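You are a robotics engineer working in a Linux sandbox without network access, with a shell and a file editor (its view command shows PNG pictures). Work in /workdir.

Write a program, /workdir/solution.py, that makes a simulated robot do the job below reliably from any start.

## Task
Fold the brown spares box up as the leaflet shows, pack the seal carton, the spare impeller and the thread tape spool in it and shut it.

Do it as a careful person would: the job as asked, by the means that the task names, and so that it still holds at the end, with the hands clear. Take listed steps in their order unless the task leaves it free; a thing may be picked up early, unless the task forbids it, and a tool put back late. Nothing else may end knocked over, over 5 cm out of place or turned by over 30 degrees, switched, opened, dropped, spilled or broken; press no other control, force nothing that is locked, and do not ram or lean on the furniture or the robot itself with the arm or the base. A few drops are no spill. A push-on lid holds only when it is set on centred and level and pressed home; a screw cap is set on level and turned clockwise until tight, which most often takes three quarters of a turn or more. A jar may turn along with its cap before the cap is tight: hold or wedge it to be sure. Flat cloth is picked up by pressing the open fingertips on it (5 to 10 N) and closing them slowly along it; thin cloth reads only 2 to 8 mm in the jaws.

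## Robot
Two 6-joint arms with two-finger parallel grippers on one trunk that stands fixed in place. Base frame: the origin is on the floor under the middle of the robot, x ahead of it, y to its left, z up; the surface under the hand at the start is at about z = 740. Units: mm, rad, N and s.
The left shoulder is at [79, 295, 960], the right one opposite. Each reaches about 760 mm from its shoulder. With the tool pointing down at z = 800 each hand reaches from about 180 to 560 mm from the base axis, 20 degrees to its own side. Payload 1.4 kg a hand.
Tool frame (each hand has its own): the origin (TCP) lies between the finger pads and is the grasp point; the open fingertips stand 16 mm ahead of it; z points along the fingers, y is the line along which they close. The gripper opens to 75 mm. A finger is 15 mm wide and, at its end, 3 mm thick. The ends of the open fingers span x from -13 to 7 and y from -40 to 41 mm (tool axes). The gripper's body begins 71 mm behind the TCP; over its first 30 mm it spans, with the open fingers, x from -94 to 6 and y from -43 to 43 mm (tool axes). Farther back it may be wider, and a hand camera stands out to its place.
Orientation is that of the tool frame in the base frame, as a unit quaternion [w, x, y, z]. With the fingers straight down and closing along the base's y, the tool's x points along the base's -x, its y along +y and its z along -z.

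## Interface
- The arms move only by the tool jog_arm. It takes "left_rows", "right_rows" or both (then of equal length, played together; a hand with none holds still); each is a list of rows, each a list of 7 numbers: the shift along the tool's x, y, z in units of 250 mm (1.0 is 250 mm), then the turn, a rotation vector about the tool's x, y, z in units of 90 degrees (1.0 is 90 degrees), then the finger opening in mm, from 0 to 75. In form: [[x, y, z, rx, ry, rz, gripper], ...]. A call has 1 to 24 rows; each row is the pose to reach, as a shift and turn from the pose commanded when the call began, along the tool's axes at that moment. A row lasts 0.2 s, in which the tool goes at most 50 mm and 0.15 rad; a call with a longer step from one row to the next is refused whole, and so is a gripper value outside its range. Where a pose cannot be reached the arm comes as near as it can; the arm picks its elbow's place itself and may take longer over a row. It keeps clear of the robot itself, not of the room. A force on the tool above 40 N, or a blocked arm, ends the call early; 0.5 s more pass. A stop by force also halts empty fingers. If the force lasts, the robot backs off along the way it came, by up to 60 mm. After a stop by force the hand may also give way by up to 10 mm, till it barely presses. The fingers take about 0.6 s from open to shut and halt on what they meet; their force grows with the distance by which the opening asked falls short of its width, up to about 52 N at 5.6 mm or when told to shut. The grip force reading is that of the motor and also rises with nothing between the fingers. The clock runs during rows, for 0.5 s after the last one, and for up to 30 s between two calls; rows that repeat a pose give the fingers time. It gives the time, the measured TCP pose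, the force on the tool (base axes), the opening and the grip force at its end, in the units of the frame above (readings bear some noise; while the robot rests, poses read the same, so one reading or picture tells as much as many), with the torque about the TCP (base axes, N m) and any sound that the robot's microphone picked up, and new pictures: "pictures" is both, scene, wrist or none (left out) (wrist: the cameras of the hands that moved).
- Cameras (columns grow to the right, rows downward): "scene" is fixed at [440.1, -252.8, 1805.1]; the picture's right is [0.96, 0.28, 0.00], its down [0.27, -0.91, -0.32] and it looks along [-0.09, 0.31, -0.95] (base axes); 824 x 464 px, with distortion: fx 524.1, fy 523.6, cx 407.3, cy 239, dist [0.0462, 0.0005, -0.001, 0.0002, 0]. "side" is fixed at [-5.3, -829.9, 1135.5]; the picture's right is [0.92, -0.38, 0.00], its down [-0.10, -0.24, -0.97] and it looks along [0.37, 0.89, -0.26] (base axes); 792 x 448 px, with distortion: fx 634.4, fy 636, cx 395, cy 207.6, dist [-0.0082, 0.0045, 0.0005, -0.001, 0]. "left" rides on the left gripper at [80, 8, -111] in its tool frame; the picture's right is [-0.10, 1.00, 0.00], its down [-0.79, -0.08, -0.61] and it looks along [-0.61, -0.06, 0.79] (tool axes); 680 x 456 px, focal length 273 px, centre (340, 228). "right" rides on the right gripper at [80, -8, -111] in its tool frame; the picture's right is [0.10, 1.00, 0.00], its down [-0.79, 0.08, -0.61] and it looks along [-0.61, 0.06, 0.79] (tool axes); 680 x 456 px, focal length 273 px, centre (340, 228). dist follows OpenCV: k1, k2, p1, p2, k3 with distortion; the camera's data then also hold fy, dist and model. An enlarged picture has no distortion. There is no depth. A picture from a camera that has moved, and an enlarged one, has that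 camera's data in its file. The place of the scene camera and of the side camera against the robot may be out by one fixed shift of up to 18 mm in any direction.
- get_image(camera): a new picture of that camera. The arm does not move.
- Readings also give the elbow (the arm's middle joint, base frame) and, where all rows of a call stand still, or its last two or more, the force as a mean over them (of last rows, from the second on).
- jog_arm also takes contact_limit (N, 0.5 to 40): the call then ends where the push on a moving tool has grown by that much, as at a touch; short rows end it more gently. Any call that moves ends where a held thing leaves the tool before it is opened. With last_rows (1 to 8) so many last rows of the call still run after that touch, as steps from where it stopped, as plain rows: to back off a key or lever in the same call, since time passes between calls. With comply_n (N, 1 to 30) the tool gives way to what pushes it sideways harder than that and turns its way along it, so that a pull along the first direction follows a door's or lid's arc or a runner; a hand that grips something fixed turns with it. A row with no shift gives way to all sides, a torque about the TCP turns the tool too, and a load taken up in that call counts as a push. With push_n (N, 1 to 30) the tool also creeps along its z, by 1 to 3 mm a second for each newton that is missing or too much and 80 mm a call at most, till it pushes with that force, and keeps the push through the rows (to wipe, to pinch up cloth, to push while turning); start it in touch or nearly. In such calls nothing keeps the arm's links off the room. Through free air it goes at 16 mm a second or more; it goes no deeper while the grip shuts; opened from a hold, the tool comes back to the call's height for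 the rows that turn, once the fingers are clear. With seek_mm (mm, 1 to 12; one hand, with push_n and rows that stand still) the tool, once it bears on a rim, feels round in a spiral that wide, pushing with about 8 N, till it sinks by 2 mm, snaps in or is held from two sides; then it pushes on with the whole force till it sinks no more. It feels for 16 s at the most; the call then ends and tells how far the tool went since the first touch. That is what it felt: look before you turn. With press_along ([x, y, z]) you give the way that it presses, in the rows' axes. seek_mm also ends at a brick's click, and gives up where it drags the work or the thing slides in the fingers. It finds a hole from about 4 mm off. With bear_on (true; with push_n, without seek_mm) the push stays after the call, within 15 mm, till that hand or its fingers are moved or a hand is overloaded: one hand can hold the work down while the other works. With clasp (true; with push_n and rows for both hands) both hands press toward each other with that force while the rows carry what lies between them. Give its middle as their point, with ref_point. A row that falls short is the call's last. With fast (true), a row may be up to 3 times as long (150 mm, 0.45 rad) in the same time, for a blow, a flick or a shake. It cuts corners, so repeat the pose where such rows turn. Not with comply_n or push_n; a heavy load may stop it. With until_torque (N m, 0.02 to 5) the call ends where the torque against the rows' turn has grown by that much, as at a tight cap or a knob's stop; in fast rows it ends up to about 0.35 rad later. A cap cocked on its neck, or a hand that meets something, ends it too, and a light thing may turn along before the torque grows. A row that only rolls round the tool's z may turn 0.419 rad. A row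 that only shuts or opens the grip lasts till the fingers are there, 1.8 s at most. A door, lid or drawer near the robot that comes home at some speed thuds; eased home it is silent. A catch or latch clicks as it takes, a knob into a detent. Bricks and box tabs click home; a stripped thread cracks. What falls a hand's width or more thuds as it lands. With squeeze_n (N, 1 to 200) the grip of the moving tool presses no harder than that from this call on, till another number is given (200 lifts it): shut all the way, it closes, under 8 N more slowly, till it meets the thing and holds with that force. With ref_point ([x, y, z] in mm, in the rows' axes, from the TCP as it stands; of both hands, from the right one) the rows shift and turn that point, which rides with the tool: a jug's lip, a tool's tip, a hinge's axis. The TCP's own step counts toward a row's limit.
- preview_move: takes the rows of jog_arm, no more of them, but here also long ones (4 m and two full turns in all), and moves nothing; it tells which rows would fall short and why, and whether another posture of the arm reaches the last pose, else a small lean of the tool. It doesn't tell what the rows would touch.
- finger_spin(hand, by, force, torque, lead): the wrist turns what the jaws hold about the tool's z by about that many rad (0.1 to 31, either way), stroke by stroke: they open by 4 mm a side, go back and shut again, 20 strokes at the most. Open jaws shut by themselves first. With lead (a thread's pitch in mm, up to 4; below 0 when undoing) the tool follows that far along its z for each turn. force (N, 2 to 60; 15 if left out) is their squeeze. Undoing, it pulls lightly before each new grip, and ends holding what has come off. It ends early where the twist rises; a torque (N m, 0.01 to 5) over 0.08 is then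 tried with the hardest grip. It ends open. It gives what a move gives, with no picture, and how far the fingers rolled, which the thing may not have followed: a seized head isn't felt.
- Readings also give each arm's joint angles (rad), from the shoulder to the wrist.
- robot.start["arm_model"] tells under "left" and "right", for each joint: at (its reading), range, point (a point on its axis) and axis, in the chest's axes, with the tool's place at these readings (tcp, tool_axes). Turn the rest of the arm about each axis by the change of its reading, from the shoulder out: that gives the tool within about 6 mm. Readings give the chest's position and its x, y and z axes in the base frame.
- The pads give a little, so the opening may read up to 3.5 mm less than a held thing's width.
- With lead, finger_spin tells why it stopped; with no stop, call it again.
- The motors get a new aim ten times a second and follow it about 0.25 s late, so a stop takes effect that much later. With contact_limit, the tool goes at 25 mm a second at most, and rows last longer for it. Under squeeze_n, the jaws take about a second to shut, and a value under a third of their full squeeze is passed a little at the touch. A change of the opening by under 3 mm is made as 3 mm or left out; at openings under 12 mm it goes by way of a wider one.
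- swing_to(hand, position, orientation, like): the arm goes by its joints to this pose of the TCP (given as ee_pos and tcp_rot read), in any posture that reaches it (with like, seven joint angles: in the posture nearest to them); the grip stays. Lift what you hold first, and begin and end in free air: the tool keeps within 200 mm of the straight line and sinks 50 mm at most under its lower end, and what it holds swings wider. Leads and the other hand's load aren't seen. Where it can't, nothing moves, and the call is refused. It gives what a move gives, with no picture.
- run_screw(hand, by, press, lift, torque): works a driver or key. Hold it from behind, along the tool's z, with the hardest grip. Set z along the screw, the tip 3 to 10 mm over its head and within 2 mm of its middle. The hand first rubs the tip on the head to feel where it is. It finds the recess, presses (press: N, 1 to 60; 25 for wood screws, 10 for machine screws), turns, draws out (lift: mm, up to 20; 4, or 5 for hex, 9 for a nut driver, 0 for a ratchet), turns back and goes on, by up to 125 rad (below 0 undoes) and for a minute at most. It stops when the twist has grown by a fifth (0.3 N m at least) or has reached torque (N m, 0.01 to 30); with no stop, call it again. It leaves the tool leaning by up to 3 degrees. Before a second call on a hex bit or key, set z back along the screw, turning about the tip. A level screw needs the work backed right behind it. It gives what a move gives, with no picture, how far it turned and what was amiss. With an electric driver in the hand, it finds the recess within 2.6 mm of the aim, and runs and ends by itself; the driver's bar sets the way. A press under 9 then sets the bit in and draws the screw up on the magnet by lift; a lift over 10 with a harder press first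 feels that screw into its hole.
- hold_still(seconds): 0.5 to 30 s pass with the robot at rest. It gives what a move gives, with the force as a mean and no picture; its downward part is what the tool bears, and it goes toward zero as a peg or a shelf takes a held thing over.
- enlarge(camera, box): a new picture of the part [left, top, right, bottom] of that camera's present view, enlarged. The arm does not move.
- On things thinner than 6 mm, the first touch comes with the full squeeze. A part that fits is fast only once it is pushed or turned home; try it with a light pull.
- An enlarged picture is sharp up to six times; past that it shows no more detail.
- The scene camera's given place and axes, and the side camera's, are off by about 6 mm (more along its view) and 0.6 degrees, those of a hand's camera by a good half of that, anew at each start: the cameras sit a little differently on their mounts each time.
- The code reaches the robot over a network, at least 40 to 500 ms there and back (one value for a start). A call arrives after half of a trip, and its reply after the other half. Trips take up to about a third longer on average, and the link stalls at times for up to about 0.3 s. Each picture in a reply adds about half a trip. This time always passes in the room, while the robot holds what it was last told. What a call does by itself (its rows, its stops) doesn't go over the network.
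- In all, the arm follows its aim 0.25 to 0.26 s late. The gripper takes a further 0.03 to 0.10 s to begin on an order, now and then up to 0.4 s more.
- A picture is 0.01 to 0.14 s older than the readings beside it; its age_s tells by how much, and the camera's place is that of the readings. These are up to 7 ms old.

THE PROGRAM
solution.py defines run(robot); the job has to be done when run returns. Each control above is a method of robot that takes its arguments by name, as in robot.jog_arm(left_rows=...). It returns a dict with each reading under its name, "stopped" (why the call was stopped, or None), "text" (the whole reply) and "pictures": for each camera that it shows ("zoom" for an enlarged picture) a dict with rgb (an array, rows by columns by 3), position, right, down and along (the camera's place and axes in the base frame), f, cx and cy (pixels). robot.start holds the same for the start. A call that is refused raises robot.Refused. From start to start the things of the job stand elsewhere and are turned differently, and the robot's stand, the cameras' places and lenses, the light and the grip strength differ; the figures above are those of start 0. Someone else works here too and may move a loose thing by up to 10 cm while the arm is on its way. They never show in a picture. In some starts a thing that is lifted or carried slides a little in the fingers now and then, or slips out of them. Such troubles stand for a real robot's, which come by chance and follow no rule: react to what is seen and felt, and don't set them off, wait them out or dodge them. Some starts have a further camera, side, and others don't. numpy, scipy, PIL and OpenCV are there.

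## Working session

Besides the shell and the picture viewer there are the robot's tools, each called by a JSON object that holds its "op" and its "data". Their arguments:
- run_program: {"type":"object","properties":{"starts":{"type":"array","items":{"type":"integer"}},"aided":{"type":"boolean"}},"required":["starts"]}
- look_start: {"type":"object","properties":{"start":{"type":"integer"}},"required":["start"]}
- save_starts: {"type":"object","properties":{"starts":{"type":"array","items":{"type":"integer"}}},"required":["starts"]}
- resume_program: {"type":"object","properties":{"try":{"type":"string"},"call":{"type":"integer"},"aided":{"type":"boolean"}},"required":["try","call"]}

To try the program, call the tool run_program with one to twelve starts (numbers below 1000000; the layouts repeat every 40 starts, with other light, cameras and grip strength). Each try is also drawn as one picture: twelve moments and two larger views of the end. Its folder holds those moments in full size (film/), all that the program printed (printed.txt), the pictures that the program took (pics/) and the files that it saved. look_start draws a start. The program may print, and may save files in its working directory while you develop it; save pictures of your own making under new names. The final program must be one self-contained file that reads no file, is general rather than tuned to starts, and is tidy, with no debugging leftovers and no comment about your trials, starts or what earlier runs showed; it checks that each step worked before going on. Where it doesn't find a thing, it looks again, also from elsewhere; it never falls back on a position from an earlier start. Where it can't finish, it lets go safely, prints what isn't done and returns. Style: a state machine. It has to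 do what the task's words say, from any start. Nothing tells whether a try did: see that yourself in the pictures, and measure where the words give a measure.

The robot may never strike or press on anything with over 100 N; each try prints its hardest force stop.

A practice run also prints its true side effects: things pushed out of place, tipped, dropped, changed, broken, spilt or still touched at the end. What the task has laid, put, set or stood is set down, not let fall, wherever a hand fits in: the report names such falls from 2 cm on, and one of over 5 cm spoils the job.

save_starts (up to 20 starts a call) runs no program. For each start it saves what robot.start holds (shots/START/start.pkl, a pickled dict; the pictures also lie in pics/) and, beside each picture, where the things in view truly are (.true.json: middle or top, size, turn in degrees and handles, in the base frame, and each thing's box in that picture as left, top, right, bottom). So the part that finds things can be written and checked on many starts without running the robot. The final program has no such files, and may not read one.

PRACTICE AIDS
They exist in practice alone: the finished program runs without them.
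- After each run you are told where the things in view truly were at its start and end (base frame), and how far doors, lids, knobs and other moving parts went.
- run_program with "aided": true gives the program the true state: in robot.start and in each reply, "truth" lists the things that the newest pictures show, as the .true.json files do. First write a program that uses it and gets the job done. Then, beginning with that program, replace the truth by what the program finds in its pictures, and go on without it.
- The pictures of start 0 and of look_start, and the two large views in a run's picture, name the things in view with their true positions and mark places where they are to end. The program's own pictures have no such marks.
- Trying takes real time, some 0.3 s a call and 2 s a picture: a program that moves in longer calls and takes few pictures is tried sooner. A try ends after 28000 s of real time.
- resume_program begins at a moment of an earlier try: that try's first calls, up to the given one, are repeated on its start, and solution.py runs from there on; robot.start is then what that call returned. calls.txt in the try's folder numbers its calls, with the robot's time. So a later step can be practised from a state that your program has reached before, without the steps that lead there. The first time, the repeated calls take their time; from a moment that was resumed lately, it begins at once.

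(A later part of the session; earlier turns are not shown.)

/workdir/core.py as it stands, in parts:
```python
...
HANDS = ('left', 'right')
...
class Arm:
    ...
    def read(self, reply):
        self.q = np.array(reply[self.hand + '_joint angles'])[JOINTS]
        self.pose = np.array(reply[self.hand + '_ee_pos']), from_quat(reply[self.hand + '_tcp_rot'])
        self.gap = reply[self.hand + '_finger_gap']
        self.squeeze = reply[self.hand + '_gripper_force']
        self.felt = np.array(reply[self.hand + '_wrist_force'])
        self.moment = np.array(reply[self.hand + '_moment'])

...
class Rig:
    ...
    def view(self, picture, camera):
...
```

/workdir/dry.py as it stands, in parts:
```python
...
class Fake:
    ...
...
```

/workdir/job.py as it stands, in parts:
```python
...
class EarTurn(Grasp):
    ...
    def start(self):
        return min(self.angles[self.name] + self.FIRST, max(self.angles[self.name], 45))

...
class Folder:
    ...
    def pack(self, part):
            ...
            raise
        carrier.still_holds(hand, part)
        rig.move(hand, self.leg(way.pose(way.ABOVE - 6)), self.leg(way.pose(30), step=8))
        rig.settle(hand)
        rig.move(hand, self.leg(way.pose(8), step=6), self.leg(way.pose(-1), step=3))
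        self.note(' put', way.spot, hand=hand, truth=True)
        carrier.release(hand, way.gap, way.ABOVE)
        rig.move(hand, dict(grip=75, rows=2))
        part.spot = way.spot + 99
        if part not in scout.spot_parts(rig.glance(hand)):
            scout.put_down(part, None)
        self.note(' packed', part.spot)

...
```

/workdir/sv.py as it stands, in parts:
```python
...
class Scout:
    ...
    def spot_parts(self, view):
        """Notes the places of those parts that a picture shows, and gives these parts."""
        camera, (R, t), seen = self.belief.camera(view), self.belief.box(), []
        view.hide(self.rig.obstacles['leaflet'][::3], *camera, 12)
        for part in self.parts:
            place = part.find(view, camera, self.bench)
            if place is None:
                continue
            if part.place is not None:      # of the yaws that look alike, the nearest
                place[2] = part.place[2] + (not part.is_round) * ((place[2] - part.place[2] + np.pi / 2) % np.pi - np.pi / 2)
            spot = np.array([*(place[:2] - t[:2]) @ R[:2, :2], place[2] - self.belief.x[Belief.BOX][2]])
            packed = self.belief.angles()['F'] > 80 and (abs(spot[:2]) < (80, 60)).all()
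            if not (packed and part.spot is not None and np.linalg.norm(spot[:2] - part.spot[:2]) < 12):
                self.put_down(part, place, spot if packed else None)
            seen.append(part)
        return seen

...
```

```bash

    def back_wall(self):
        if self.short_of(B=14):
            self.folder.lift_lid()
        elif self.short_of(B=36):
            self.folder.raise_back_wall()
        else:
            return State.PACK
        return State.BACK_WALL

    def pack(self):
        for part in self.scout.parts:
            self.scout.locate(part)
            if part.spot is None:
                self.folder.pack(part)
                return State.PACK
        return State.SHUT

    def shut(self):
        if any(part.spot is None for part in self.scout.parts):
            return State.PACK
        if self.short_of(B=83, lid=86):
            self.folder.shut()
            return State.SHUT
        for hand in HANDS:
            self.rig.park(hand)
        return State.DONE

    def let_go(self):
        last = self.rig.last_moved
        for hand in (last, other(last)):
            self.rig.back_off(hand)
        for hand in (last, other(last)):
            self.rig.park(hand)

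    def recover(self):
        self.let_go()
        if self.interrupted is not State.SURVEY:
            guesses = [{}, *self.folder.outcomes]
            self.belief.box_nudged()
            self.belief.explain(self.rig.overview(), guesses, 1)
            hand = self.scout.nearer_hand(self.belief.box()[1])
            if not (self.scout.inspect_box(hand, guesses) or self.scout.inspect_box(other(hand), guesses)):
                raise Trouble('the box is not to be made out')
        return self.interrupted

    def give_up(self):
        with suppress(Trouble, self.rig.robot.Refused):
            self.let_go()
        steps = list(State)[:-2]
        first = steps.index(self.interrupted if self.state is State.RECOVER else self.state)
        print('Not done:', '; '.join(state.value for state in steps[first:]))


def run(robot):
    Job(robot).run()
'''
c=c.replace("from itertools import compress, islice, product","from collections import Counter\nfrom enum import Enum\nfrom itertools import compress, islice, product")
open('job.py','w').write(c)
E
cat > jd.py <<'E'
import sys; sys.path.insert(0,'/workdir')
from dev import *
import job,time
from job import *
def hook(J,d):
    def note(*a,hand=None,truth=False):
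        t=' '.join(str(round(x,2) if isinstance(x,float) else x) for x in a)
        d.say(t,hand) if truth and d.aided else print(t)
    Folder.note=Carrier.note=staticmethod(note)
def start(robot,name=None,aided=True,dump=True):
    """name: pickle file of a saved Job"""
    DUMP[0]=dump and type(robot).__name__!='Fake'
    if name is None: J=Job(Count(robot)); extra=None
    else:
        J,n,extra=pickle.load(open(name if '/' in name else glob.glob(f'/workdir/runs/{name[:3]}_start{name.split("_")[1]}/s{name.split("_")[2]}.pkl')[0],'rb')); J.rig.robot=Count(robot,n)
        if type(robot).__name__=='Fake':
            for h,a in J.rig.arms.items(): robot.cmd[h]=a.command; robot.q[h]=a.q; robot.g[h]=a.gap
    d=Dev(J.rig,aided and 'truth' in robot.start); hook(J,d)
    if extra: d.ang={**extra[0],**d.ang}; d.th={**extra[1],**d.th}; d.said=extra[2]
    def save():
        r=J.rig; rob=r.robot; r.robot=None; r.reply={k:v for k,v in r.reply.items() if k!='pictures'}; p=J.folder.planner; keep=p.field,p.things; p.field=p.things=p.grid=None
        pickle.dump((J,rob.n,(d.ang,d.th,d.said)),open(f's{rob.n}.pkl','wb')); r.robot=rob; p.field,p.things=keep
    for st in State:
        def wrap(fn,st=st):
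            def g(self):
                b=self.belief.x[Belief.BOX]; print(f'== {st.name} call {self.rig.robot.n} t={self.rig.reply["time"]:.0f} box ({b[0]:.0f},{b[1]:.0f},{deg(b[2]):.0f})')
                if DUMP[0]: self.goes[st]-=1; save(); self.goes[st]+=1
                if STOP[0] and STOP[0](self): raise Halt
                return fn(self)
            g.orig=fn; return g
        k=st.name.lower()
        if hasattr(Job,k): fn=getattr(Job,k); setattr(Job,k,wrap(getattr(fn,'orig',fn)))
    d.save=save
    return J,d
STOP=[None]
class Halt(Exception): pass
def go(J):
    try: J.run()
    except Halt: print('halted')
E
python - <<'E'
s=open('/workdir/dev.py').read()
s=s.replace("import pickle\n","import pickle,glob\n")
s=s.replace("def __init__(s,rig): s.rig=rig; s.ang={}; s.said={}; s.n=0; s.th={}; s.cams={}; s.upd()","def __init__(s,rig,aided=True): s.rig=rig; s.ang={}; s.said={}; s.n=0; s.th={}; s.cams={}; s.aided=aided")
s=s.replace("""        s.upd(); ch=""","""        s.upd(); Rb,tb=s.rig.belief.box()
        for n in('seal carton','spare impeller','thread tape spool'):
            if n in s.th and n in t: x=s.th[n]; t+=f" true {x['centre']} yaw {x['yaw']} tilt {x['tilt']} inbox {s.loc(np.array(x['centre']))}"
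        ch=""")
i=s.index("def begin("); j=s.index("_see=Belief.see_box")
s=s[:i]+s[j:]
s=s.replace("""        pickle.dump((before,v,f),open(f'look{_n[0]:03d}{"" if f else "X"}.pkl','wb')); _n[0]+=1""","""        if f<.9: pickle.dump((before,v,f),open(f'look{_n[0]:03d}{"" if f else "X"}.pkl','wb')); print(f'  (look{_n[0]:03d} {view.camera} {f:.2f})')
        _n[0]+=1""")
s=s.replace("if DUMP[0]: print('  settle'","if DUMP[0] and np.linalg.norm(e())>1.6: print('  settle'")
open('/workdir/dev.py','w').write(s)
E
cat > dry.py <<'E'
"""python dry.py layout [v]: whole job with a fake robot (no vision, no physics)"""
import sys,pickle,json,runpy,os,io,contextlib,glob,time
from jd import *
class Fake:
    class Refused(Exception): pass
    def __init__(s,n):
        s.start=pickle.load(open(f'/workdir/shots/{n}/start.pkl','rb')); s.start['stopped']=None; s.T={}
        for fn in glob.glob(f'/workdir/shots/{n}/pics/*.true.json'): s.T.update({t['name']:t for t in json.load(open(fn))['things']})
        s.k={h:Chain(s.start,h) for h in HANDS}; s.q={h:s.k[h].q0.copy() for h in s.k}; s.cmd={h:s.k[h].links(s.q[h])[:2] for h in s.k}; s.g={h:75 for h in s.k}; s.n=0; s.least=8
    def rep(s):
        r=dict(s.start); s.n+=1; r['text']='heard: click, click'
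        for h in s.k:
            p,R=s.k[h].links(s.q[h])[:2]; r[h+'_ee_pos']=p; r[h+'_tcp_rot']=np.roll(Rotation.from_matrix(R).as_quat(),1); r[h+'_joint angles']=np.insert(s.q[h],2,0); r[h+'_finger_gap']=s.g[h]
        return r
    def jog_arm(s,**k):
        for h in s.k:
            p0,R0=s.cmd[h]; prev=np.zeros(7)
            for r in k.get(h+'_rows',[]):
                r=np.array(r)
                assert np.linalg.norm(r[:3]-prev[:3])*250<50 and np.linalg.norm(log_rot(exp_rot(r[3:6]*np.pi/2)@exp_rot(prev[3:6]*np.pi/2).T))<.15, ('step',h,r-prev)
                prev=r; s.cmd[h]=p,R=(p0+R0@r[:3]*250,R0@exp_rot(r[3:6]*np.pi/2)); q=s.k[h].solve(p+16*R[:,2],R,-.03)
                if q is None: raise Trouble(f'FAKE reach {h} {p}')
                s.q[h]=q; s.g[h]=max(r[6],s.least)
        return s.rep()
    def __getattr__(s,n): return lambda **k: s.rep()
def patch(F,n):
    Rig.glance=Rig.overview=lambda *a:None; Belief.explain=lambda *a:1; Folder.has_card=lambda *a:True; Rig.settle=lambda *a:None
    def survey(s):
        r=s.rig; b=F.T['brown spares box']; r.belief.x[Belief.BOX]=[*b['centre'][:2],rad(b['yaw'])]
        for h in HANDS: r.park(h)
        v=r.view(F.start['pictures']['scene'],'scene'); s.map_bench(v); e,L=pickle.load(open('/workdir/state/env.pkl','rb'))[n]; s.bench[:,0]=e,e+620
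        for p in s.parts: t=F.T[p.name]; s.put_down(p,np.array([*t['centre'][:2],rad(t['yaw']-90)]))
        for h in HANDS: assert s.inspect_box(h) or print('no viewpoint',h) or 1; r.park(h)
    Scout.survey=survey
    def spot(s,view):
        for p in s.parts:
            if p.spot is not None and p.spot[0]>60+p.slot[0]: p.spot=p.spot-99; p.place=np.zeros(3)
            if p.place is None and hasattr(p,'pulled'): s.put_down(p,p.pulled); del p.pulled
        return s.parts
    Scout.spot_parts=spot
    pick,rel,pull=getattr(Carrier,'_o',None) or (Carrier.pick,Carrier.release,Carrier.pull); Carrier._o=pick,rel,pull
    def p2(s,h,part,take): F.least=np.ptp(part.corners@heading(take.direction+90)); pick(s,h,part,take)
    def r2(s,*a): F.least=8; rel(s,*a)
    def u2(s,part): part.pulled=part.place+80*unit([*(60,-300)-part.place[:2],0]); pull(s,part)
    Carrier.pick,Carrier.release,Carrier.pull=p2,r2,u2
def one(n,verbose=False):
    F=Fake(n); patch(F,n); f=io.StringIO(); t=time.time(); log=[]
    J,d=start(F,aided=False); J.GOES=8
    def note(*a,**k):
        if a[0]=='plan': log.append(a[2][0].split()[-1][:4]+'.'+a[1][0])
        if a[0]=='slide': log.append(f'>{"S" if a[2][0]=="base" else ""}({a[3][0]:.0f},{a[3][1]:.0f},{a[4]%360:.0f})')
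        if a[0] in('aside',' pulled'): log.append(a[0].strip().upper())
        print(*a)
    Folder.note=Carrier.note=staticmethod(note); STOP[0]=lambda J:J.state is State.RECOVER
    with contextlib.redirect_stdout(sys.stdout if verbose else f): go(J)
    return f"{n} {' '.join(log)} {[l for l in f.getvalue().splitlines() if l.startswith(('While','Not','no '))]} {F.n}c {time.time()-t:.0f}s"
if __name__=='__main__':
    if 'v' in sys.argv: print(one(int(sys.argv[1]),True))
    else:
        from multiprocessing import Pool
        with Pool(2,maxtasksperchild=1) as p:
            for l in p.imap(one,map(int,sys.argv[1:])): print(l,flush=True)
E
cat > solution.py <<'E'
import sys; sys.path.insert(0,'/workdir')
from jd import *
def run(robot):
    J,d=start(robot); go(J)
E
export OMP_NUM_THREADS=1; timeout 500 python dry.py 10 v 2>&1 | grep -vE '^ (roll|top|lid|seen|clamp|held|turned|down|deep)' | tail -70
```

```text
== SIDES call 13 t=0 box (392,-16,45)
plan left ('R', -1, 25, 0, 149) None
pinched -6 1 [np.float64(46.7), np.float64(46.7)]
== SIDES call 32 t=0 box (392,-16,45)
slide left ('R', 1, 15) [420.   0.] 45.0
plan left ('L', 1, 12, 0, 149) None
pinched -6 1 [np.float64(46.7), np.float64(46.7)]
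== SIDES call 55 t=0 box (420,0,45)
== BACK_EARS call 55 t=0 box (420,0,45)
slide right ('L', 1, 0) [400.  20.] 395.0
plan left ('RB', 1, -12) ('F', -85, 120, 0)
== BACK_EARS call 76 t=0 box (400,20,35)
slide left ('L', 1, 0) [380.  40.] 365.0
plan left ('LB', -1, 0) ('I', -150, 210, 0)
== BACK_EARS call 97 t=0 box (380,40,5)
== FRONT_EARS call 97 t=0 box (380,40,5)
plan left ('I', 1, 25, 0) None
pinched -6 1 [np.float64(44.6), np.float64(44.6)]
== FRONT_EARS call 109 t=0 box (380,40,5)
plan right ('LF', 1, 0) ('lid', 150, 180, 0)
== FRONT_EARS call 124 t=0 box (380,40,5)
plan right ('RF', -1, -12) ('lid', 150, 210, 0)
== FRONT_EARS call 139 t=0 box (380,40,5)
== FRONT_WALL call 139 t=0 box (380,40,5)
plan right ('F', 1, 10, 0) ('lid', 150, 180, 0)
== FRONT_WALL call 172 t=0 box (380,40,5)
== WINGS call 172 t=0 box (380,40,5)
plan left ('flap', -1, 0, 0, 124) None
pinched -6 1 [np.float64(38.1), np.float64(38.1)]
== WINGS call 193 t=0 box (380,40,5)
slide left ('L', 1, 0) [380.  40.] 25.000000000000046
plan left ('RW', -1, 0, 0, 149) None
pinched -6 1 [np.float64(38.0), np.float64(38.0)]
== WINGS call 216 t=0 box (380,40,25)
slide left ('R', 1, 15) [520.   0.] 105.00000000000004
plan right ('LW', 1, 12, 0, 149) None
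pinched -6 1 [np.float64(38.0), np.float64(38.0)]
== WINGS call 241 t=0 box (520,0,105)
== BACK_WALL call 241 t=0 box (520,0,105)
slide left ('R', 1, 15) [380. 160.] 395.00000000000006
plan left ('RW', 1, 35) ('wall', -45, -1, 18)
 lifted
== BACK_WALL call 260 t=0 box (380,160,35)
slide left ('L', 1, 0) [380. 200.] 385.00000000000006
plan left ('shut', -1, 25, 25) ('wall', -45, -1, 36)
== BACK_WALL call 280 t=0 box (380,200,25)
== PACK call 280 t=0 box (380,200,25)
slide left ('L', 1, 0) [360. 180.] 25.000000000000046
plan right ('spare impeller', 210, 24, array([-5. , 12.2]), np.float64(8.0)) None
 picked spare impeller [ 469. -253.] 0 24
 put [-5.  12.2  0. ]
 packed [-5.  12.2  0. ]
== PACK call 300 t=0 box (360,180,25)
plan right ('seal carton', 180, 15, array([-57.5,   2. ]), np.float64(7.2)) None
 picked seal carton [ 253. -260.] 180 15
 put [-57.5   2.    0. ]
 packed [-57.5   2.    0. ]
== PACK call 312 t=0 box (360,180,25)
slide left ('L', 1, 0) [340. 140.] 25.000000000000046
plan right ('thread tape spool', 195, 24, array([49.9,  1.4]), np.float64(5.0)) None
 picked thread tape spool [ 620. -203.] 45 24
 put [49.9  1.4  0. ]
 packed [49.9  1.4  0. ]
== PACK call 331 t=0 box (340,140,25)
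== SHUT call 331 t=0 box (340,140,25)
slide left ('L', 1, 0) [360. 120.] 365.0000000000001
plan left ('shut', -1, 25, -25) ('wall', 0, -1, 0)
== SHUT call 363 t=0 box (360,120,5)
The box is folded, packed and shut.
10 R.l >(420,0,45) L.l >(400,20,35) RB.l >(380,40,5) LB.l I.l LF.r RF.r F.r flap.l >(380,40,25) RW.l >(520,0,105) LW.r >(380,160,35) RW.l >(380,200,25) shut.l >(360,180,25) impe.r cart.r >(340,140,25) spoo.r >(360,120,5) shut.l [] 365c 21s
```

```bash
cd /workdir; python - <<'E'
s=open('sv.py').read()
s=s.replace("""            if not (packed and part.spot is not None and np.linalg.norm(spot[:2] - part.spot[:2]) < 12):
""","""            if view.camera in HANDS or not (packed and part.spot is not None and np.linalg.norm(spot[:2] - part.spot[:2]) < 12):
""")
open('sv.py','w').write(s)
s=open('job.py').read()
s=s.replace("part.spot = way.spot + 99","part.spot = way.spot")
open('job.py','w').write(s)
s=open('dry.py').read()
s=s.replace("if p.spot is not None and p.spot[0]>60+p.slot[0]: p.spot=p.spot-99; p.place=np.zeros(3)","if p.spot is not None: p.place=np.zeros(3)")
open('dry.py','w').write(s)
E
export OMP_NUM_THREADS=1; mkdir -p /tmp/d1; cp core.py sv.py job.py jd.py dev.py dry.py /tmp/d1/; (nohup python dry.py $(seq 0 39) > a.log 2>&1 &)
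```

```text
(no output)
```

{"op": "run_program", "data": {"starts": [10], "aided": true}}

```text
start 10: the program ran to its end; ended at 1407 s after 692 calls; force stops 0; side effects: none; picture: runs/071_start10/film.png
truly, at the start (base frame, mm): brown spares box middle [392.0, -16.0, 741.0], turned 45.0 degrees; seal carton middle [253.0, -260.0, 752.0], turned 23.0 degrees; brown spares box inside top [391.0, -15.0, 743.0], turned 45.0 degrees; spare impeller middle [469.0, -253.0, 751.0], turned -74.0 degrees; thread tape spool middle [620.0, -203.0, 749.0], turned -129.0 degrees; brown spares box left back ear middle [246.0, -31.0, 741.0], turned to 0.0 degrees (shut 90.0, open 0.0); brown spares box back wall middle [326.0, 50.0, 741.0], turned to -0.0 degrees (shut 90.0, open 0.0); brown spares box left front ear middle [377.0, -162.0, 741.0], turned to -0.0 degrees (shut 90.0, open 0.0); brown spares box left lid wing middle [188.0, 43.0, 741.0], turned to 0.0 degrees (shut 90.0, open 0.0); brown spares box lid middle [263.0, 113.0, 741.0], turned to -0.0 degrees (shut 90.0, open 0.0); brown spares box left side middle [311.0, -97.0, 741.0], turned to -0.0 degrees (shut 90.0, open 0.0); brown spares box lid flap middle [203.0, 173.0, 741.0], turned to 0.0 degrees (shut 90.0, open 0.0); brown spares box right back ear middle [407.0, 130.0, 741.0], turned to 0.0 degrees (shut 90.0, open 0.0); brown spares box right lid wing middle [333.0, 188.0, 741.0], turned to 0.0 degrees (shut 90.0, open 0.0); brown spares box front wall middle [459.0, -83.0, 741.0], turned to -0.0 degrees (shut 90.0, open 0.0); brown spares box wall top middle [481.0, -105.0, 741.0], turned to -0.0 degrees (shut 90.0, open 0.0)
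truly, at the end (base frame, mm): brown spares box middle [369.0, 43.0, 742.0], turned 10.0 degrees; seal carton middle [253.0, -260.0, 752.0], turned 23.0 degrees; brown spares box inside top [369.0, 45.0, 743.0], turned 10.0 degrees; spare impeller middle [469.0, -253.0, 751.0], turned -74.0 degrees; thread tape spool middle [620.0, -203.0, 749.0], turned -129.0 degrees; brown spares box lid flap middle [324.0, 307.0, 742.0], turned to 0.1 degrees (shut 90.0, open 0.0); brown spares box left lid wing middle [237.0, 209.0, 742.0], turned to 0.2 degrees (shut 90.0, open 0.0); brown spares box lid middle [338.0, 223.0, 741.0], turned to 0.0 degrees (shut 90.0, open 0.0); brown spares box right lid wing middle [439.0, 244.0, 742.0], turned to 0.3 degrees (shut 90.0, open 0.0); brown spares box back wall middle [353.0, 136.0, 742.0], turned to -0.0 degrees (shut 90.0, open 0.0); brown spares box left back ear middle [299.0, 98.0, 772.0], turned to 84.7 degrees (shut 90.0, open 0.0); brown spares box right back ear middle [417.0, 117.0, 771.0], turned to 87.3 degrees (shut 90.0, open 0.0)
truly, parts that move: brown spares box left back ear turns from 90 (shut) to 0 (open) degrees: 0 at the start, -23.6 to 150.3 on the way, 84.7 at the end; brown spares box back wall turns from 90 (shut) to 0 (open) degrees: -0 at the start, -1.4 to 6.1 on the way, -0 at the end; brown spares box left front ear turns from 90 (shut) to 0 (open) degrees: -0 at the start, -23.4 to 147.4 on the way, 87.8 at the end; brown spares box left lid wing turns from 90 (shut) to 0 (open) degrees: 0 at the start, 0 to 0.3 on the way, 0.2 at the end; brown spares box lid turns from 90 (shut) to 0 (open) degrees: -0 at the start, -0.1 to 2.4 on the way, 0 at the end; brown spares box left side turns from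 90 (shut) to 0 (open) degrees: -0 at the start, -0 to 146.4 on the way, 84.7 at the end; brown spares box lid flap turns from 90 (shut) to 0 (open) degrees: 0 at the start, 0 to 0.1 on the way, 0.1 at the end; brown spares box right back ear turns from 90 (shut) to 0 (open) degrees: 0 at the start, -27.1 to 147.6 on the way, 87.3 at the end
T_WALL call 519 t=966 box (362,45,9)
plan right ('F', 1, 10, 0) ('lid', 150, 180, 0)
  (look067 right 0.00)
While rolling the front wall over the ears: the box does not look as expected.
== RECOVER call 527 t=985 box (362,45,9)
== FRONT_WALL call 536 t=1009 box (362,45,9)
plan right ('F', 1, 10, 0) ('lid', 150, 180, 0)
  (look071 right 0.00)
While rolling the front wall over the ears: the box does not look as expected.
== RECOVER call 544 t=1028 box (362,45,9)
== FRONT_WALL call 553 t=1052 box (362,45,9)
plan right ('F', 1, 10, 0) ('lid', 150, 180, 0)
  (look075 right 0.00)
While rolling the front wall over the ears: the box does not look as expected.
== RECOVER call 561 t=1071 box (362,45,9)
== FRONT_WALL call 570 t=1094 box (362,45,9)
plan right ('F', 1, 10, 0) ('lid', 150, 180, 0)
  (look079 right 0.00)
While rolling the front wall over the ears: the box does not look as expected.
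== RECOVER call 578 t=1113 box (362,45,9)
== FRONT_WALL call 587 t=1137 box (362,45,9)
plan right ('F', 1, 10, 0) ('lid', 150, 180, 0)
  (look083 right 0.00)
While rolling the front wall over the ears: the box does not look as expected.
== RECOVER call 595 t=1156 box (362,45,9)
== FRONT_WALL call 604 t=1180 box (362,45,9)
plan right ('F', 1, 10, 0) ('lid', 150, 180, 0)
  (look087 right 0.00)
While rolling the front wall over the ears: the box does not look as expected.
== RECOVER call 612 t=1199 box (362,45,9)
== FRONT_WALL call 621 t=1223 box (362,45,9)
plan right ('F', 1, 10, 0) ('lid', 150, 180, 0)
  (look091 right 0.00)
While rolling the front wall over the ears: the box does not look as expected.
== RECOVER call 629 t=1242 box (362,45,9)
== FRONT_WALL call 638 t=1266 box (362,45,9)
plan right ('F', 1, 10, 0) ('lid', 150, 180, 0)
  (look095 right 0.00)
While rolling the front wall over the ears: the box does not look as expected.
== RECOVER call 646 t=1285 box (362,44,9)
== FRONT_WALL call 655 t=1310 box (362,44,9)
plan right ('F', 1, 10, 0) ('lid', 150, 180, 0)
  (look099 right 0.00)
While rolling the front wall over the ears: the box does not look as expected.
== RECOVER call 663 t=1329 box (362,44,9)
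== FRONT_WALL call 672 t=1353 box (362,44,9)
plan right ('F', 1, 10, 0) ('lid', 150, 180, 0)
  (look103 right 0.00)
While rolling the front wall over the ears: the box does not look as expected.
== RECOVER call 680 t=1372 box (362,44,9)
Not done: rolling the front wall over the ears; folding the wings and the flap; raising the back wall; packing the parts; shutting the lid
```

```bash
cd /workdir; cat a.log | cut -c1-330; grep -vE '^== ' runs/071_start10/printed.txt | head -75 | cut -c1-200; grep -E '^== ' runs/071_start10/printed.txt | head -24 | cut -c1-60 | paste - - -
```

```text
0 >S(340,220,149) ['While standing the sides up: the left hand finds no free way to [332. 218. 773.].'] 12c 4s
1 L.l >(440,80,23) L.l >(380,80,43) R.l RB.l >(380,100,13) LB.l I.l >(400,100,13) LF.r >(360,60,3) RF.r F.r flap.l >(380,60,23) RW.l >(540,40,43) LW.l >(400,180,23) RW.l shut.l >(380,160,23) impe.r cart.r >(380,120,13) spoo.r >(360,120,3) shut.l [] 372c 23s
2 L.l >(400,80,45) R.l RB.l >(440,120,15) LB.l I.l LF.r >(360,80,355) RF.r F.r flap.l >(380,80,25) RW.l >(520,80,75) LW.l >(400,180,25) RW.l >(400,200,25) shut.l >(380,160,25) impe.r cart.r >(380,100,25) spoo.r >(380,100,5) shut.l [] 355c 22s
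3 R.l >(340,220,148) L.r >(400,280,118) R.l >(400,200,88) LB.r >(380,260,48) RB.l I.l >(340,140,348) RF.r >(320,260,258) >(320,240,248) LF.l >(340,340,218) >(360,360,198) F.l flap.l >(400,280,148) LW.r >(500,280,98) RW.l >(420,280,38) RW.l shut.l impe.l cart.l >(360,120,38) spoo.r >(360,120,8) shut.l [] 394c 25s
4 L.l >(480,100,28) L.l >(440,100,58) R.l >(440,120,48) RB.l >(440,120,18) LB.l I.l >(480,120,18) LF.r >(480,240,148) >(500,240,158) RF.l >(500,240,178) F.l >(480,260,178) flap.l >(440,200,148) LW.r >(560,140,138) RW.r >(440,260,18) RW.l shut.l >(420,140,18) impe.r cart.l >(420,80,18) spoo.r >(420,80,358) shut.l [] 403c 24s
5 R.r >(400,0,20) >(420,20,40) L.l >(420,20,30) RB.l >(420,60,10) LB.l I.r LF.r >(380,40,0) RF.r F.r flap.l >(400,40,30) RW.l >(540,40,60) LW.l >(420,160,0) RW.l shut.l >(400,140,0) impe.r cart.r >(380,120,0) spoo.r shut.l [] 362c 19s
6 R.l >(400,200,139) L.r >(400,240,109) R.l >(400,200,89) LB.r >(400,180,59) RB.l I.r >(440,160,19) LF.r >(400,200,129) >(440,240,159) RF.l >(420,220,159) F.l LW.r >(440,220,169) flap.l >(520,340,109) RW.l >(420,280,39) RW.l shut.l >(400,160,39) impe.r cart.r spoo.l >(400,180,19) shut.l [] 384c 21s
7 >S(460,80,359) L.l >(480,100,29) L.l >(440,100,59) R.l >(440,100,39) RB.l >(440,140,19) LB.l I.l >(480,140,19) LF.r >(420,40,339) RF.r >(420,80,359) F.r flap.l >(440,60,29) RW.l >(560,120,89) LW.l >(420,180,9) RW.l shut.l >(420,140,19) impe.r cart.r >(420,80,19) spoo.r >(420,80,359) shut.l [] 386c 21s
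8  ['While finding the blank and the parts: the left hand finds no free way to [243. 295. 890.].'] 4c 1s
9 L.r >(440,-20,320) R.r >(460,40,50) L.l >(440,60,40) RB.l >(420,80,10) LB.l I.l >(440,80,10) LF.r >(420,40,340) RF.r >(440,40,350) F.r flap.l >(440,40,30) RW.l >(580,40,50) LW.l >(420,160,0) RW.l shut.l >(420,120,0) impe.r cart.r ASIDE >(420,80,0) spoo.r shut.l [] 395c 20s
10 R.l >(420,0,45) L.l >(400,20,35) RB.l >(380,40,5) LB.l I.l LF.r RF.r F.r flap.l >(380,40,25) RW.l >(520,0,105) LW.r >(380,160,35) RW.l >(380,200,25) shut.l >(360,180,25) impe.r cart.r >(340,140,25) spoo.r >(360,120,5) shut.l [] 365c 20s
11 >S(400,240,359) L.l >(380,200,29) R.l >(380,220,89) L.l LB.r >(380,220,59) RB.l I.l >(400,180,19) LF.r >(380,300,129) >(420,300,149) RF.l >(380,280,159) F.l LW.r >(400,280,169) flap.l >(480,280,89) RW.l >(420,280,39) RW.l shut.l impe.l cart.l spoo.l shut.l [] 370c 20s
12 R.l >(460,200,214) R.l >(420,200,234) L.l >(440,160,214) RB.r >(400,260,214) LB.l >(420,260,204) I.l LF.l RF.l F.l flap.r >(440,260,144) LW.r >(520,260,104) RW.l >(420,280,44) RW.l >(420,280,34) shut.l >(400,160,34) impe.r cart.r spoo.l >(400,200,24) shut.l [] 374c 18s
13 L.l >(360,60,33) R.l RB.l >(380,40,3) LB.l I.l LF.r RF.r F.r flap.l >(380,40,23) RW.l >(540,40,43) LW.l >(400,200,43) RW.l >(400,200,23) shut.l >(380,160,23) impe.r cart.r >(340,140,23) spoo.r >(360,120,3) shut.l [] 354c 18s
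14 L.r >(440,140,328) L.r >(380,40,308) R.r >(420,80,338) LB.l RB.l I.l >(400,60,338) RF.r >(400,100,8) LF.r F.r flap.l >(400,80,28) RW.l >(540,100,58) LW.l >(420,200,18) RW.l shut.l >(380,160,18) impe.r ASIDE cart.r >(380,120,8) spoo.r >(360,100,358) shut.l [] 394c 20s
15 R.l >(420,40,44) L.l >(420,60,34) RB.l >(420,100,14) LB.l I.l LF.r >(380,60,354) RF.r F.r flap.l >(380,60,24) RW.l >(540,40,44) LW.l >(400,180,24) RW.l shut.l >(380,160,24) impe.r cart.r >(380,100,24) spoo.r >(380,100,4) shut.l [] 355c 18s
16 >S(440,140,351) L.r >(440,160,331) L.r >(380,240,291) R.l >(440,240,331) LB.l RB.l I.l >(440,160,21) LF.r >(360,160,281) RF.r >(420,260,221) >(440,260,211) F.l >(400,280,201) flap.r >(400,240,151) LW.r >(520,240,101) RW.l >(420,280,41) RW.l >(420,280,31) shut.l ASIDE >(400,160,31) impe.r cart.r >(400,100,31) spoo.r >(440,100,
17 >S(480,160,6) L.l >(480,180,36) L.l >(440,140,56) R.l >(460,160,46) RB.l >(460,220,26) LB.l I.l >(400,140,266) RF.r >(420,180,236) LF.l >(460,280,196) F.l >(460,300,186) flap.l >(440,240,146) LW.r >(560,240,96) RW.l >(440,260,16) RW.l shut.l impe.l >(440,160,16) cart.r PULLED ASIDE >(420,80,16) spoo.r >(420,120,6) shut.l [] 4
18 ASIDE ASIDE >S(460,80,356) L.r >(440,80,36) R.l >(460,80,56) L.l >(460,120,46) RB.l >(500,160,26) LB.l I.r >(480,140,16) LF.r >(420,20,346) RF.r >(440,20,346) F.r flap.l >(440,-60,26) RW.l >(580,0,46) LW.l >(420,180,6) RW.l shut.l >(420,140,16) impe.r cart.r >(420,80,16) spoo.r >(420,120,6) shut.l [] 421c 24s
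19 L.l >(440,100,22) L.l >(380,100,42) R.l RB.l >(380,120,12) LB.l I.l >(400,120,12) LF.r >(360,60,2) RF.r F.r flap.l >(420,20,32) RW.l >(540,20,42) LW.l >(400,160,12) RW.l shut.l ASIDE impe.r cart.r >(400,100,12) spoo.r >(400,140,12) shut.l [] 379c 20s
20 R.r >(420,80,40) L.l RB.l >(440,100,10) LB.l I.l LF.r >(360,60,0) RF.r F.r flap.l >(400,60,30) RW.l >(520,100,80) LW.l >(400,180,20) RW.l shut.l >(380,160,20) impe.r cart.r >(380,120,10) spoo.r >(360,100,0) shut.l [] 356c 19s
21 >S(340,80,343) R.r >(420,100,43) L.l RB.l >(400,120,13) LB.l I.l LF.r >(360,80,353) RF.r F.r flap.l >(380,60,23) RW.l >(500,100,83) LW.l >(400,200,43) RW.l >(400,200,23) shut.l impe.l cart.r spoo.l shut.l [] 346c 18s
22 R.l >(360,120,43) >(380,140,53) L.l RB.l >(400,160,23) LB.l I.l LF.r >(340,100,353) RF.r F.r flap.l >(380,60,23) RW.l >(500,100,83) LW.l >(400,200,43) RW.l >(400,200,23) shut.l >(360,180,23) impe.r ASIDE cart.r >(340,140,23) spoo.r >(360,120,3) shut.l [] 371c 19s
23 L.r >(420,160,334) L.r >(360,240,294) R.l >(440,240,324) LB.l RB.l I.l >(360,220,274) RF.r >(380,280,224) LF.l >(420,300,204) F.l >(400,280,204) flap.r >(380,240,154) LW.r >(520,160,144) RW.r >(420,280,44) RW.l >(420,280,34) shut.l ASIDE >(400,160,34) impe.r cart.r spoo.l >(400,200,24) shut.l [] 410c 22s
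24 L.l >(380,220,214) L.l >(380,180,234) R.l >(400,180,224) RB.r >(380,240,214) >(380,240,204) LB.l I.l LF.l RF.l F.l flap.r >(440,280,164) >(440,260,144) LW.r >(520,260,104) RW.l >(420,280,44) RW.l >(420,280,34) shut.l impe.l cart.l >(360,120,34) spoo.r >(400,160,14) shut.l [] 382c 20s
25 >S(340,340,337) R.l >(340,360,327) R.l ASIDE ASIDE ASIDE >(380,80,357) >(400,-140,97) L.r RB.l >(380,0,357) LB.l I.r RF.r LF.r F.r flap.l >(400,-20,27) RW.l >(520,-160,87) LW.r >(400,-20,37) >(340,80,17) RW.l >(340,60,357) shut.l impe.r cart.r spoo.r shut.l [] 402c 25s
26 L.l >(420,40,52) R.l >(440,60,42) RB.l >(460,60,12) LB.l I.r LF.r >(400,100,352) >(380,80,342) RF.r >(380,100,352) F.r flap.l >(440,100,32) RW.l >(540,20,42) LW.l >(400,160,12) RW.l shut.l impe.r cart.r spoo.l shut.l [] 351c 19s
27 >S(320,320,341) R.l >(340,340,321) R.l >(400,380,311) L.l >(400,360,321) LB.l >(380,360,331) RB.l I.l >(380,360,131) >(360,360,151) LF.l >(380,360,161) RF.l >(360,360,171) F.l flap.l >(480,360,91) LW.l RW.l >(420,280,41) RW.l >(420,280,31) shut.l impe.l cart.l spoo.l shut.l [] 375c 21s
28 R.l >(440,100,141) L.r >(420,220,101) R.l >(400,200,91) LB.r >(440,220,41) RB.l I.l >(480,140,21) LF.r >(420,40,341) RF.r >(440,40,351) F.r flap.l >(440,40,31) RW.l >(580,-40,51) LW.l >(480,100,31) >(420,160,1) RW.l shut.l ASIDE >(420,120,1) impe.r cart.r ASIDE >(420,80,1) spoo.r shut.l [] 415c 23s
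29 ASIDE >S(480,200,188) R.l >(440,180,218) L.l >(380,180,268) R.l ['While turning the back ears in: neither hand can slide the box.'] 87c 7s
30 R.l >(480,240,214) >(460,320,254) R.l >(460,320,264) L.l >(520,320,334) LB.l >(460,320,4) RB.l I.l >(540,60,14) LF.r >(560,280,124) >(580,280,144) RF.l >(540,300,174) >(500,280,184) F.l >(480,300,184) flap.l >(520,360,124) LW.l >(620,380,114) RW.l ASIDE ASIDE ['While raising the back wall: there is no place at which the hands
31 L.l >(500,120,74) R.l >(500,120,44) RB.l >(500,160,24) LB.l I.l >(520,80,14) LF.r >(540,100,104) >(580,160,144) RF.l >(560,160,184) F.l flap.r >(480,160,144) LW.r >(600,160,84) RW.l ASIDE ASIDE ['While raising the back wall: there is no place at which the hands reach the box.'] 273c 19s
32 L.l ASIDE >(300,60,247) >(280,60,267) >(280,60,317) >(320,60,327) R.r >(320,60,337) LB.l RB.l >(320,80,357) I.l RF.r >(320,60,7) LF.r F.r flap.l >(420,20,27) RW.l >(520,-80,47) LW.l >(340,80,17) RW.l >(360,80,357) shut.l impe.r cart.r spoo.r shut.l [] 378c 21s
33 L.l >(460,40,22) L.l >(420,40,52) R.l >(440,60,42) RB.l >(440,80,12) LB.l I.r LF.r >(400,60,342) RF.r F.r flap.l >(440,60,32) RW.l >(540,20,42) LW.l >(380,160,32) RW.l >(400,160,12) shut.l impe.l cart.r >(380,120,12) spoo.r >(380,100,2) shut.l [] 379c 21s
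34 R.l >(420,140,203) R.l >(380,140,223) L.l >(420,140,203) RB.r >(420,180,193) LB.l I.l LF.l RF.l F.l flap.r >(420,180,153) LW.r >(520,100,133) RW.r >(420,80,203) >(380,40,223) RW.r shut.r impe.r cart.r spoo.r shut.r [] 366c 18s
35 L.l >(460,240,69) R.l >(420,200,49) RB.l >(420,220,29) LB.l I.l >(500,280,139) RF.l >(440,340,159) LF.l >(440,320,179) F.l >(440,340,179) flap.l >(480,360,129) LW.l >(520,360,109) RW.l >(420,280,39) RW.l shut.l ASIDE >(400,160,39) impe.r cart.l ASIDE >(380,100,39) spoo.r >(420,140,9) shut.l [] 398c 23s
36 >S(520,160,36) L.l >(520,160,46) L.l >(500,160,76) R.l >(480,140,46) RB.l >(480,180,26) LB.l I.l >(580,220,146) RF.l >(460,260,186) LF.l F.l >(460,260,176) flap.l >(480,220,136) LW.r >(600,220,86) RW.l ASIDE ASIDE ASIDE >(500,140,336) >(460,100,316) LW.l >(480,120,346) shut.l >(480,60,346) impe.r cart.r >(480,20,346) spoo.r >
37 L.l >(400,60,47) R.l >(420,80,37) RB.l >(420,120,17) LB.l I.l LF.r >(380,60,347) RF.r F.r flap.l >(400,60,27) RW.l >(520,-20,47) LW.l >(380,120,7) RW.l >(420,120,7) shut.l impe.r cart.r >(400,100,7) spoo.r shut.l [] 353c 20s
38 >S(420,160,173) R.l >(400,160,143) L.r >(420,220,103) R.l >(400,120,93) LB.r >(420,140,53) RB.l I.r >(440,140,23) LF.r >(380,60,353) RF.r F.r flap.l >(380,60,23) RW.l >(520,60,73) LW.l >(400,180,23) RW.l shut.l impe.l cart.r ASIDE >(400,100,23) spoo.r >(360,100,3) shut.l [] 389c 23s
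39 L.l >(440,180,38) R.l >(460,180,58) L.l >(440,180,48) RB.l >(440,200,28) LB.l I.l >(560,200,128) RF.l >(460,280,178) LF.l F.l flap.l >(460,240,138) LW.r >(560,240,98) RW.l >(440,260,18) RW.l shut.l impe.l cart.l ASIDE >(420,80,18) spoo.r >(420,80,358) shut.l [] 390c 23s
plan left ('R', -1, 25, 0, 149) None
pinched -2.5 3 [48.2, 45.4] {} [388, -18] 45.0
 seen {'R': '2+-2.2'} fit 0.99 {} [386, -21] 45.0
pinched -2.5 3 [48.2, 46.4] {} [385, -21] 45.0
 seen {'R': '3+-2.1'} fit 1.00 {} [382, -24] 45.0
pinched -2.5 3 [48.6, 48.6, 48.6, 48.4] {'R': 46.8} [381, -25] 45.0
 seen {'R': '20+-1.5'} fit 0.99 {'R': 18.8} [380, -26] 45.0
 held 15.02 {'R': 147.6, 'RB': -27.1, 'RF': -26.8, 'L': 1.0} [380, -33] 44.0 [43.2 -5.4 27.1] F[-1.7  1.   7.7] g2.0/52.3
 seen {'R': '90+-1.0'} fit 0.92 {'R': 87.8, 'RB': -12.5, 'RF': -12.3} [383, -26] 45.0
slide left ('R', 1, 15) [420.   0.] 45.04
 seen {} fit 0.98 {} [421, -3] 45.0
plan left ('L', 1, 12, 0, 149) None
  (look013 left 0.88)
pinched -3.0 2 [47.8, 47.6] {'L': 23.6} [421, -3] 44.0
 seen {'L': '7+-2.0'} fit 0.97 {'L': 5.2} [424, 0] 44.0
  (look015 left 0.88)
pinched -2.5 3 [49.2, 49.0, 49.0, 49.0] {'L': 52.0} [425, 2] 44.0
 seen {'L': '23+-1.7'} fit 0.94 {'L': 21.3} [426, 3] 45.0
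  (look017 left 0.88)
 held 18.1 {'L': 146.4, 'LB': -23.6, 'LF': -23.4} [429, 6] 45.0 [-52.2   0.   19.9] F[-2.2  1.7  5.8] g2.0/52.1
 seen {'L': '89+-0.8'} fit 0.96 {'L': 87.2, 'LB': -10.6, 'LF': -10.3} [425, 2] 45.0
slide right ('L', 1, 0) [420.   0.] 384.35
 seen {} fit 1.00 {'R': 86.8} [426, 0] 25.0
plan left ('RB', 1, 0) ('I', -150, 120, 0)
 turned {'RB': 147.6, 'F': -1.5} [426, 0] 25.0 [65.2 27.  37.5] F[ 0.7 -2.8 -0.9] g2.2/52.0 hold 11.2
 seen {'RB': '88+-3.0', 'R': '88+-0.6'} fit 1.00 {'RB': 88.1} [426, 0] 25.0
slide left ('L', 1, 0) [380.  60.] 364.64
 seen {} fit 1.00 {'F': 0.1} [386, 54] 5.0
plan left ('LB', -1, 0) ('I', -150, 210, 0)
  # 224 left hand out of reach, approached as far as the arm can: row 5 (row 5: the arm would meet the other arm; short by 5.0 mm and 0.122 rad)
While turning the back ears in: a move was stopped: out of reach.
  # 226 left hand out of reach, approached as far as the arm can: row 1 (row 1: the arm would meet the other arm; short by 7.0 mm and 0.0 rad)
  # 227 left hand out of reach, approached as far as the arm can: row 1 (row 1: the arm would meet the other arm; short by 12.0 mm and 0.017 rad)
  # 228 left hand out of reach, approached as far as the arm can: row 1 (row 1: the arm would meet the other arm; short by 14.0 mm and 0.017 rad)
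  # 232 left hand out of reach, approached as far as the arm can: row 3 (row 3: the arm would meet the other arm; short by 6.0 mm and 0.0 rad)
While letting go and looking anew: a move was stopped: out of reach.
  # 234 left hand out of reach, approached as far as the arm can: row 1 (row 1: the arm would meet the other arm; short by 7.0 mm and 0.0 rad)
  # 235 left hand out of reach, approached as far as the arm can: row 1 (row 1: the arm would meet the other arm; short by 13.0 mm and 0.017 rad)
  # 236 left hand out of reach, approached as far as the arm can: row 1 (row 1: the arm would meet the other arm; short by 12.0 mm and 0.017 rad)
plan left ('LB', -1, 0) ('I', -150, 210, 0)
  (look031 left 0.89)
  # 258 left hand out of reach, approached as far as the arm can: row 1 (row 1: the arm would meet the other arm; short by 4.0 mm and 0.087 rad)
While turning the back ears in: a move was stopped: out of reach.
  # 260 left hand out of reach, approached as far as the arm can: row 1 (row 1: the arm would meet the other arm; short by 8.0 mm and 0.017 rad)
  # 261 left hand out of reach, approached as far as the arm can: row 1 (row 1: the arm would meet the other arm; short by 12.0 mm and 0.017 rad)
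  # 262 left hand out of reach, approached as far as the arm can: row 1 (row 1: the arm would meet the other arm; short by 14.0 mm and 0.017 rad)
  # 263 right hand out of reach, approached as far as the arm can: row 1 (row 1: the arm would meet the other arm; short by 3.0 mm and 0.017 rad)
  # 264 right hand out of reach, approached as far as the arm can: row 1 (row 1: the arm would meet the other arm; short by 9.0 mm and 0.017 rad)
  # 265 right hand out of reach, approached as far as the arm can: row 1 (row 1: the arm would meet the other arm; short by 13.0 mm and 0.017 rad)
  # 266 right hand out of reach, approached as far as the arm can: row 1 (row 1: the arm would meet the other arm; short by 13.0 mm and 0.017 rad)
  (look032 scene 0.88)
  (look033 left 0.90)
plan left ('LB', -1, 0) ('I', -150, 210, 0)
  (look034 right 0.75)
  (look035 left 0.70)
  # 286 left hand out of reach, approached as far as the arm can: row 1 (row 1: the arm would meet the other arm; short by 3.0 mm and 0.087 rad)
While turning the back ears in: a move was stopped: out of reach.
  # 288 left hand out of reach, approached as far as the arm can: row 2 (row 2: the arm would meet the other arm; short by 8.0 mm and 0.0 rad)
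  # 289 left hand out of reach, approached as far as the arm can: row 1 (row 1: the arm would meet the other arm; short by 12.0 mm and 0.017 rad)
  # 290 left hand out of reach, approached as far as the arm can: row 1 (row 1: the arm would meet the other arm; short by 13.0 mm and 0.017 rad)
plan left ('I', 1, 25, 0) None
pinched -3.0 2 [46.2, 44.2] {'L': 70.4, 'LB': 85.2} [369, 38] 10.0
 seen {'I': '8+-4.1'} fit 0.92 {} [369, 41] 10.0
pinched -2.5 4 [49.2, 49.2, 48.2, 47.8] {'T': 7.4, 'I': 40.3} [370, 40] 10.0
 seen {'I': '19+-2.7'} fit 0.98 {'T': -1.1, 'I': 17.9} [369, 42] 10.0
plan right ('LF', 1, 12) ('lid', 205, 150, 0)
 turned {'L': 87.6, 'LF': 147.4} [369, 42] 10.0 tilt 1 744.0 [-71.5 -30.5  35.7] F[ 1.6  1.1 -1. ] g2.0/52.7 hold 9.6
 seen {'LF': '88+-3.0', 'L': '87+-0.8'} fit 0.97 {'LF': 87.9} [369, 42] 10.0
plan right ('RF', -1, -12) ('lid', 150, 210, 0)
 turned {'RF': 147.5} [369, 42] 10.0 [ 65.6 -30.8  37.7] F[-2.6 -1.6 -0.2] g2.0/51.9 hold 9.2
 seen {'RF': '88+-3.0', 'R': '89+-0.9'} fit 0.98 {'RF': 88.1} [369, 42] 10.0
plan right ('F', 1, 10, 0) ('lid', 150, 180, 0)
  (look049 right 0.90)
 roll [ 15.   38.  -28.    0.    1.5  -1. ] [-1.2 -3.5 -0.4] {'B': 1.7, 'F': 8.1, 'T': 8.4, 'I': 34.0} [369, 42] 10.0 tilt 2 743.0 [  -1.2 -160.5   49.2] F[ 0.2 -2.2 -0.5] g0.0/39.6 hold 10.4
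 roll [ 35.   45.  -25.    0.    2.   -0.5] [-2.  -4.2 -1.1] {'B': 4.8, 'F': 14.8, 'T': 13.7, 'I': 51.2} [369, 43] 10.0 tilt 5 747.0 [  -2.  -130.7   78. ] F[-1.2 -4.  -0.8] g0.0/39.7 hold 10.3
== SURVEY call 0 t=0 box (0,0,0)	== SIDES call 16 t=41 box (394,-17,45)	== SIDES call 94 t=150 box (380,-21,45)
== SIDES call 165 t=255 box (421,6,44)	== BACK_EARS call 165 t=255 box (421,6,44)	== BACK_EARS call 199 t=340 box (422,3,25)
== RECOVER call 224 t=401 box (379,58,5)	== RECOVER call 232 t=411 box (379,58,5)	== BACK_EARS call 246 t=438 box (375,53,6)
== RECOVER call 258 t=473 box (375,53,6)	== BACK_EARS call 274 t=499 box (374,54,6)	== RECOVER call 286 t=536 box (372,55,7)
== BACK_EARS call 300 t=564 box (362,41,9)	== FRONT_EARS call 300 t=564 box (362,41,9)	== FRONT_EARS call 341 t=620 box (363,44,9)
== FRONT_EARS call 363 t=678 box (360,45,9)	== FRONT_EARS call 386 t=737 box (361,46,9)	== FRONT_WALL call 386 t=737 box (361,46,9)
== FRONT_WALL call 471 t=844 box (360,43,9)	== RECOVER call 479 t=864 box (360,46,9)	== FRONT_WALL call 485 t=880 box (362,45,9)
== RECOVER call 493 t=899 box (362,45,9)	== FRONT_WALL call 502 t=923 box (362,45,9)	== RECOVER call 510 t=942 box (362,45,9)
```

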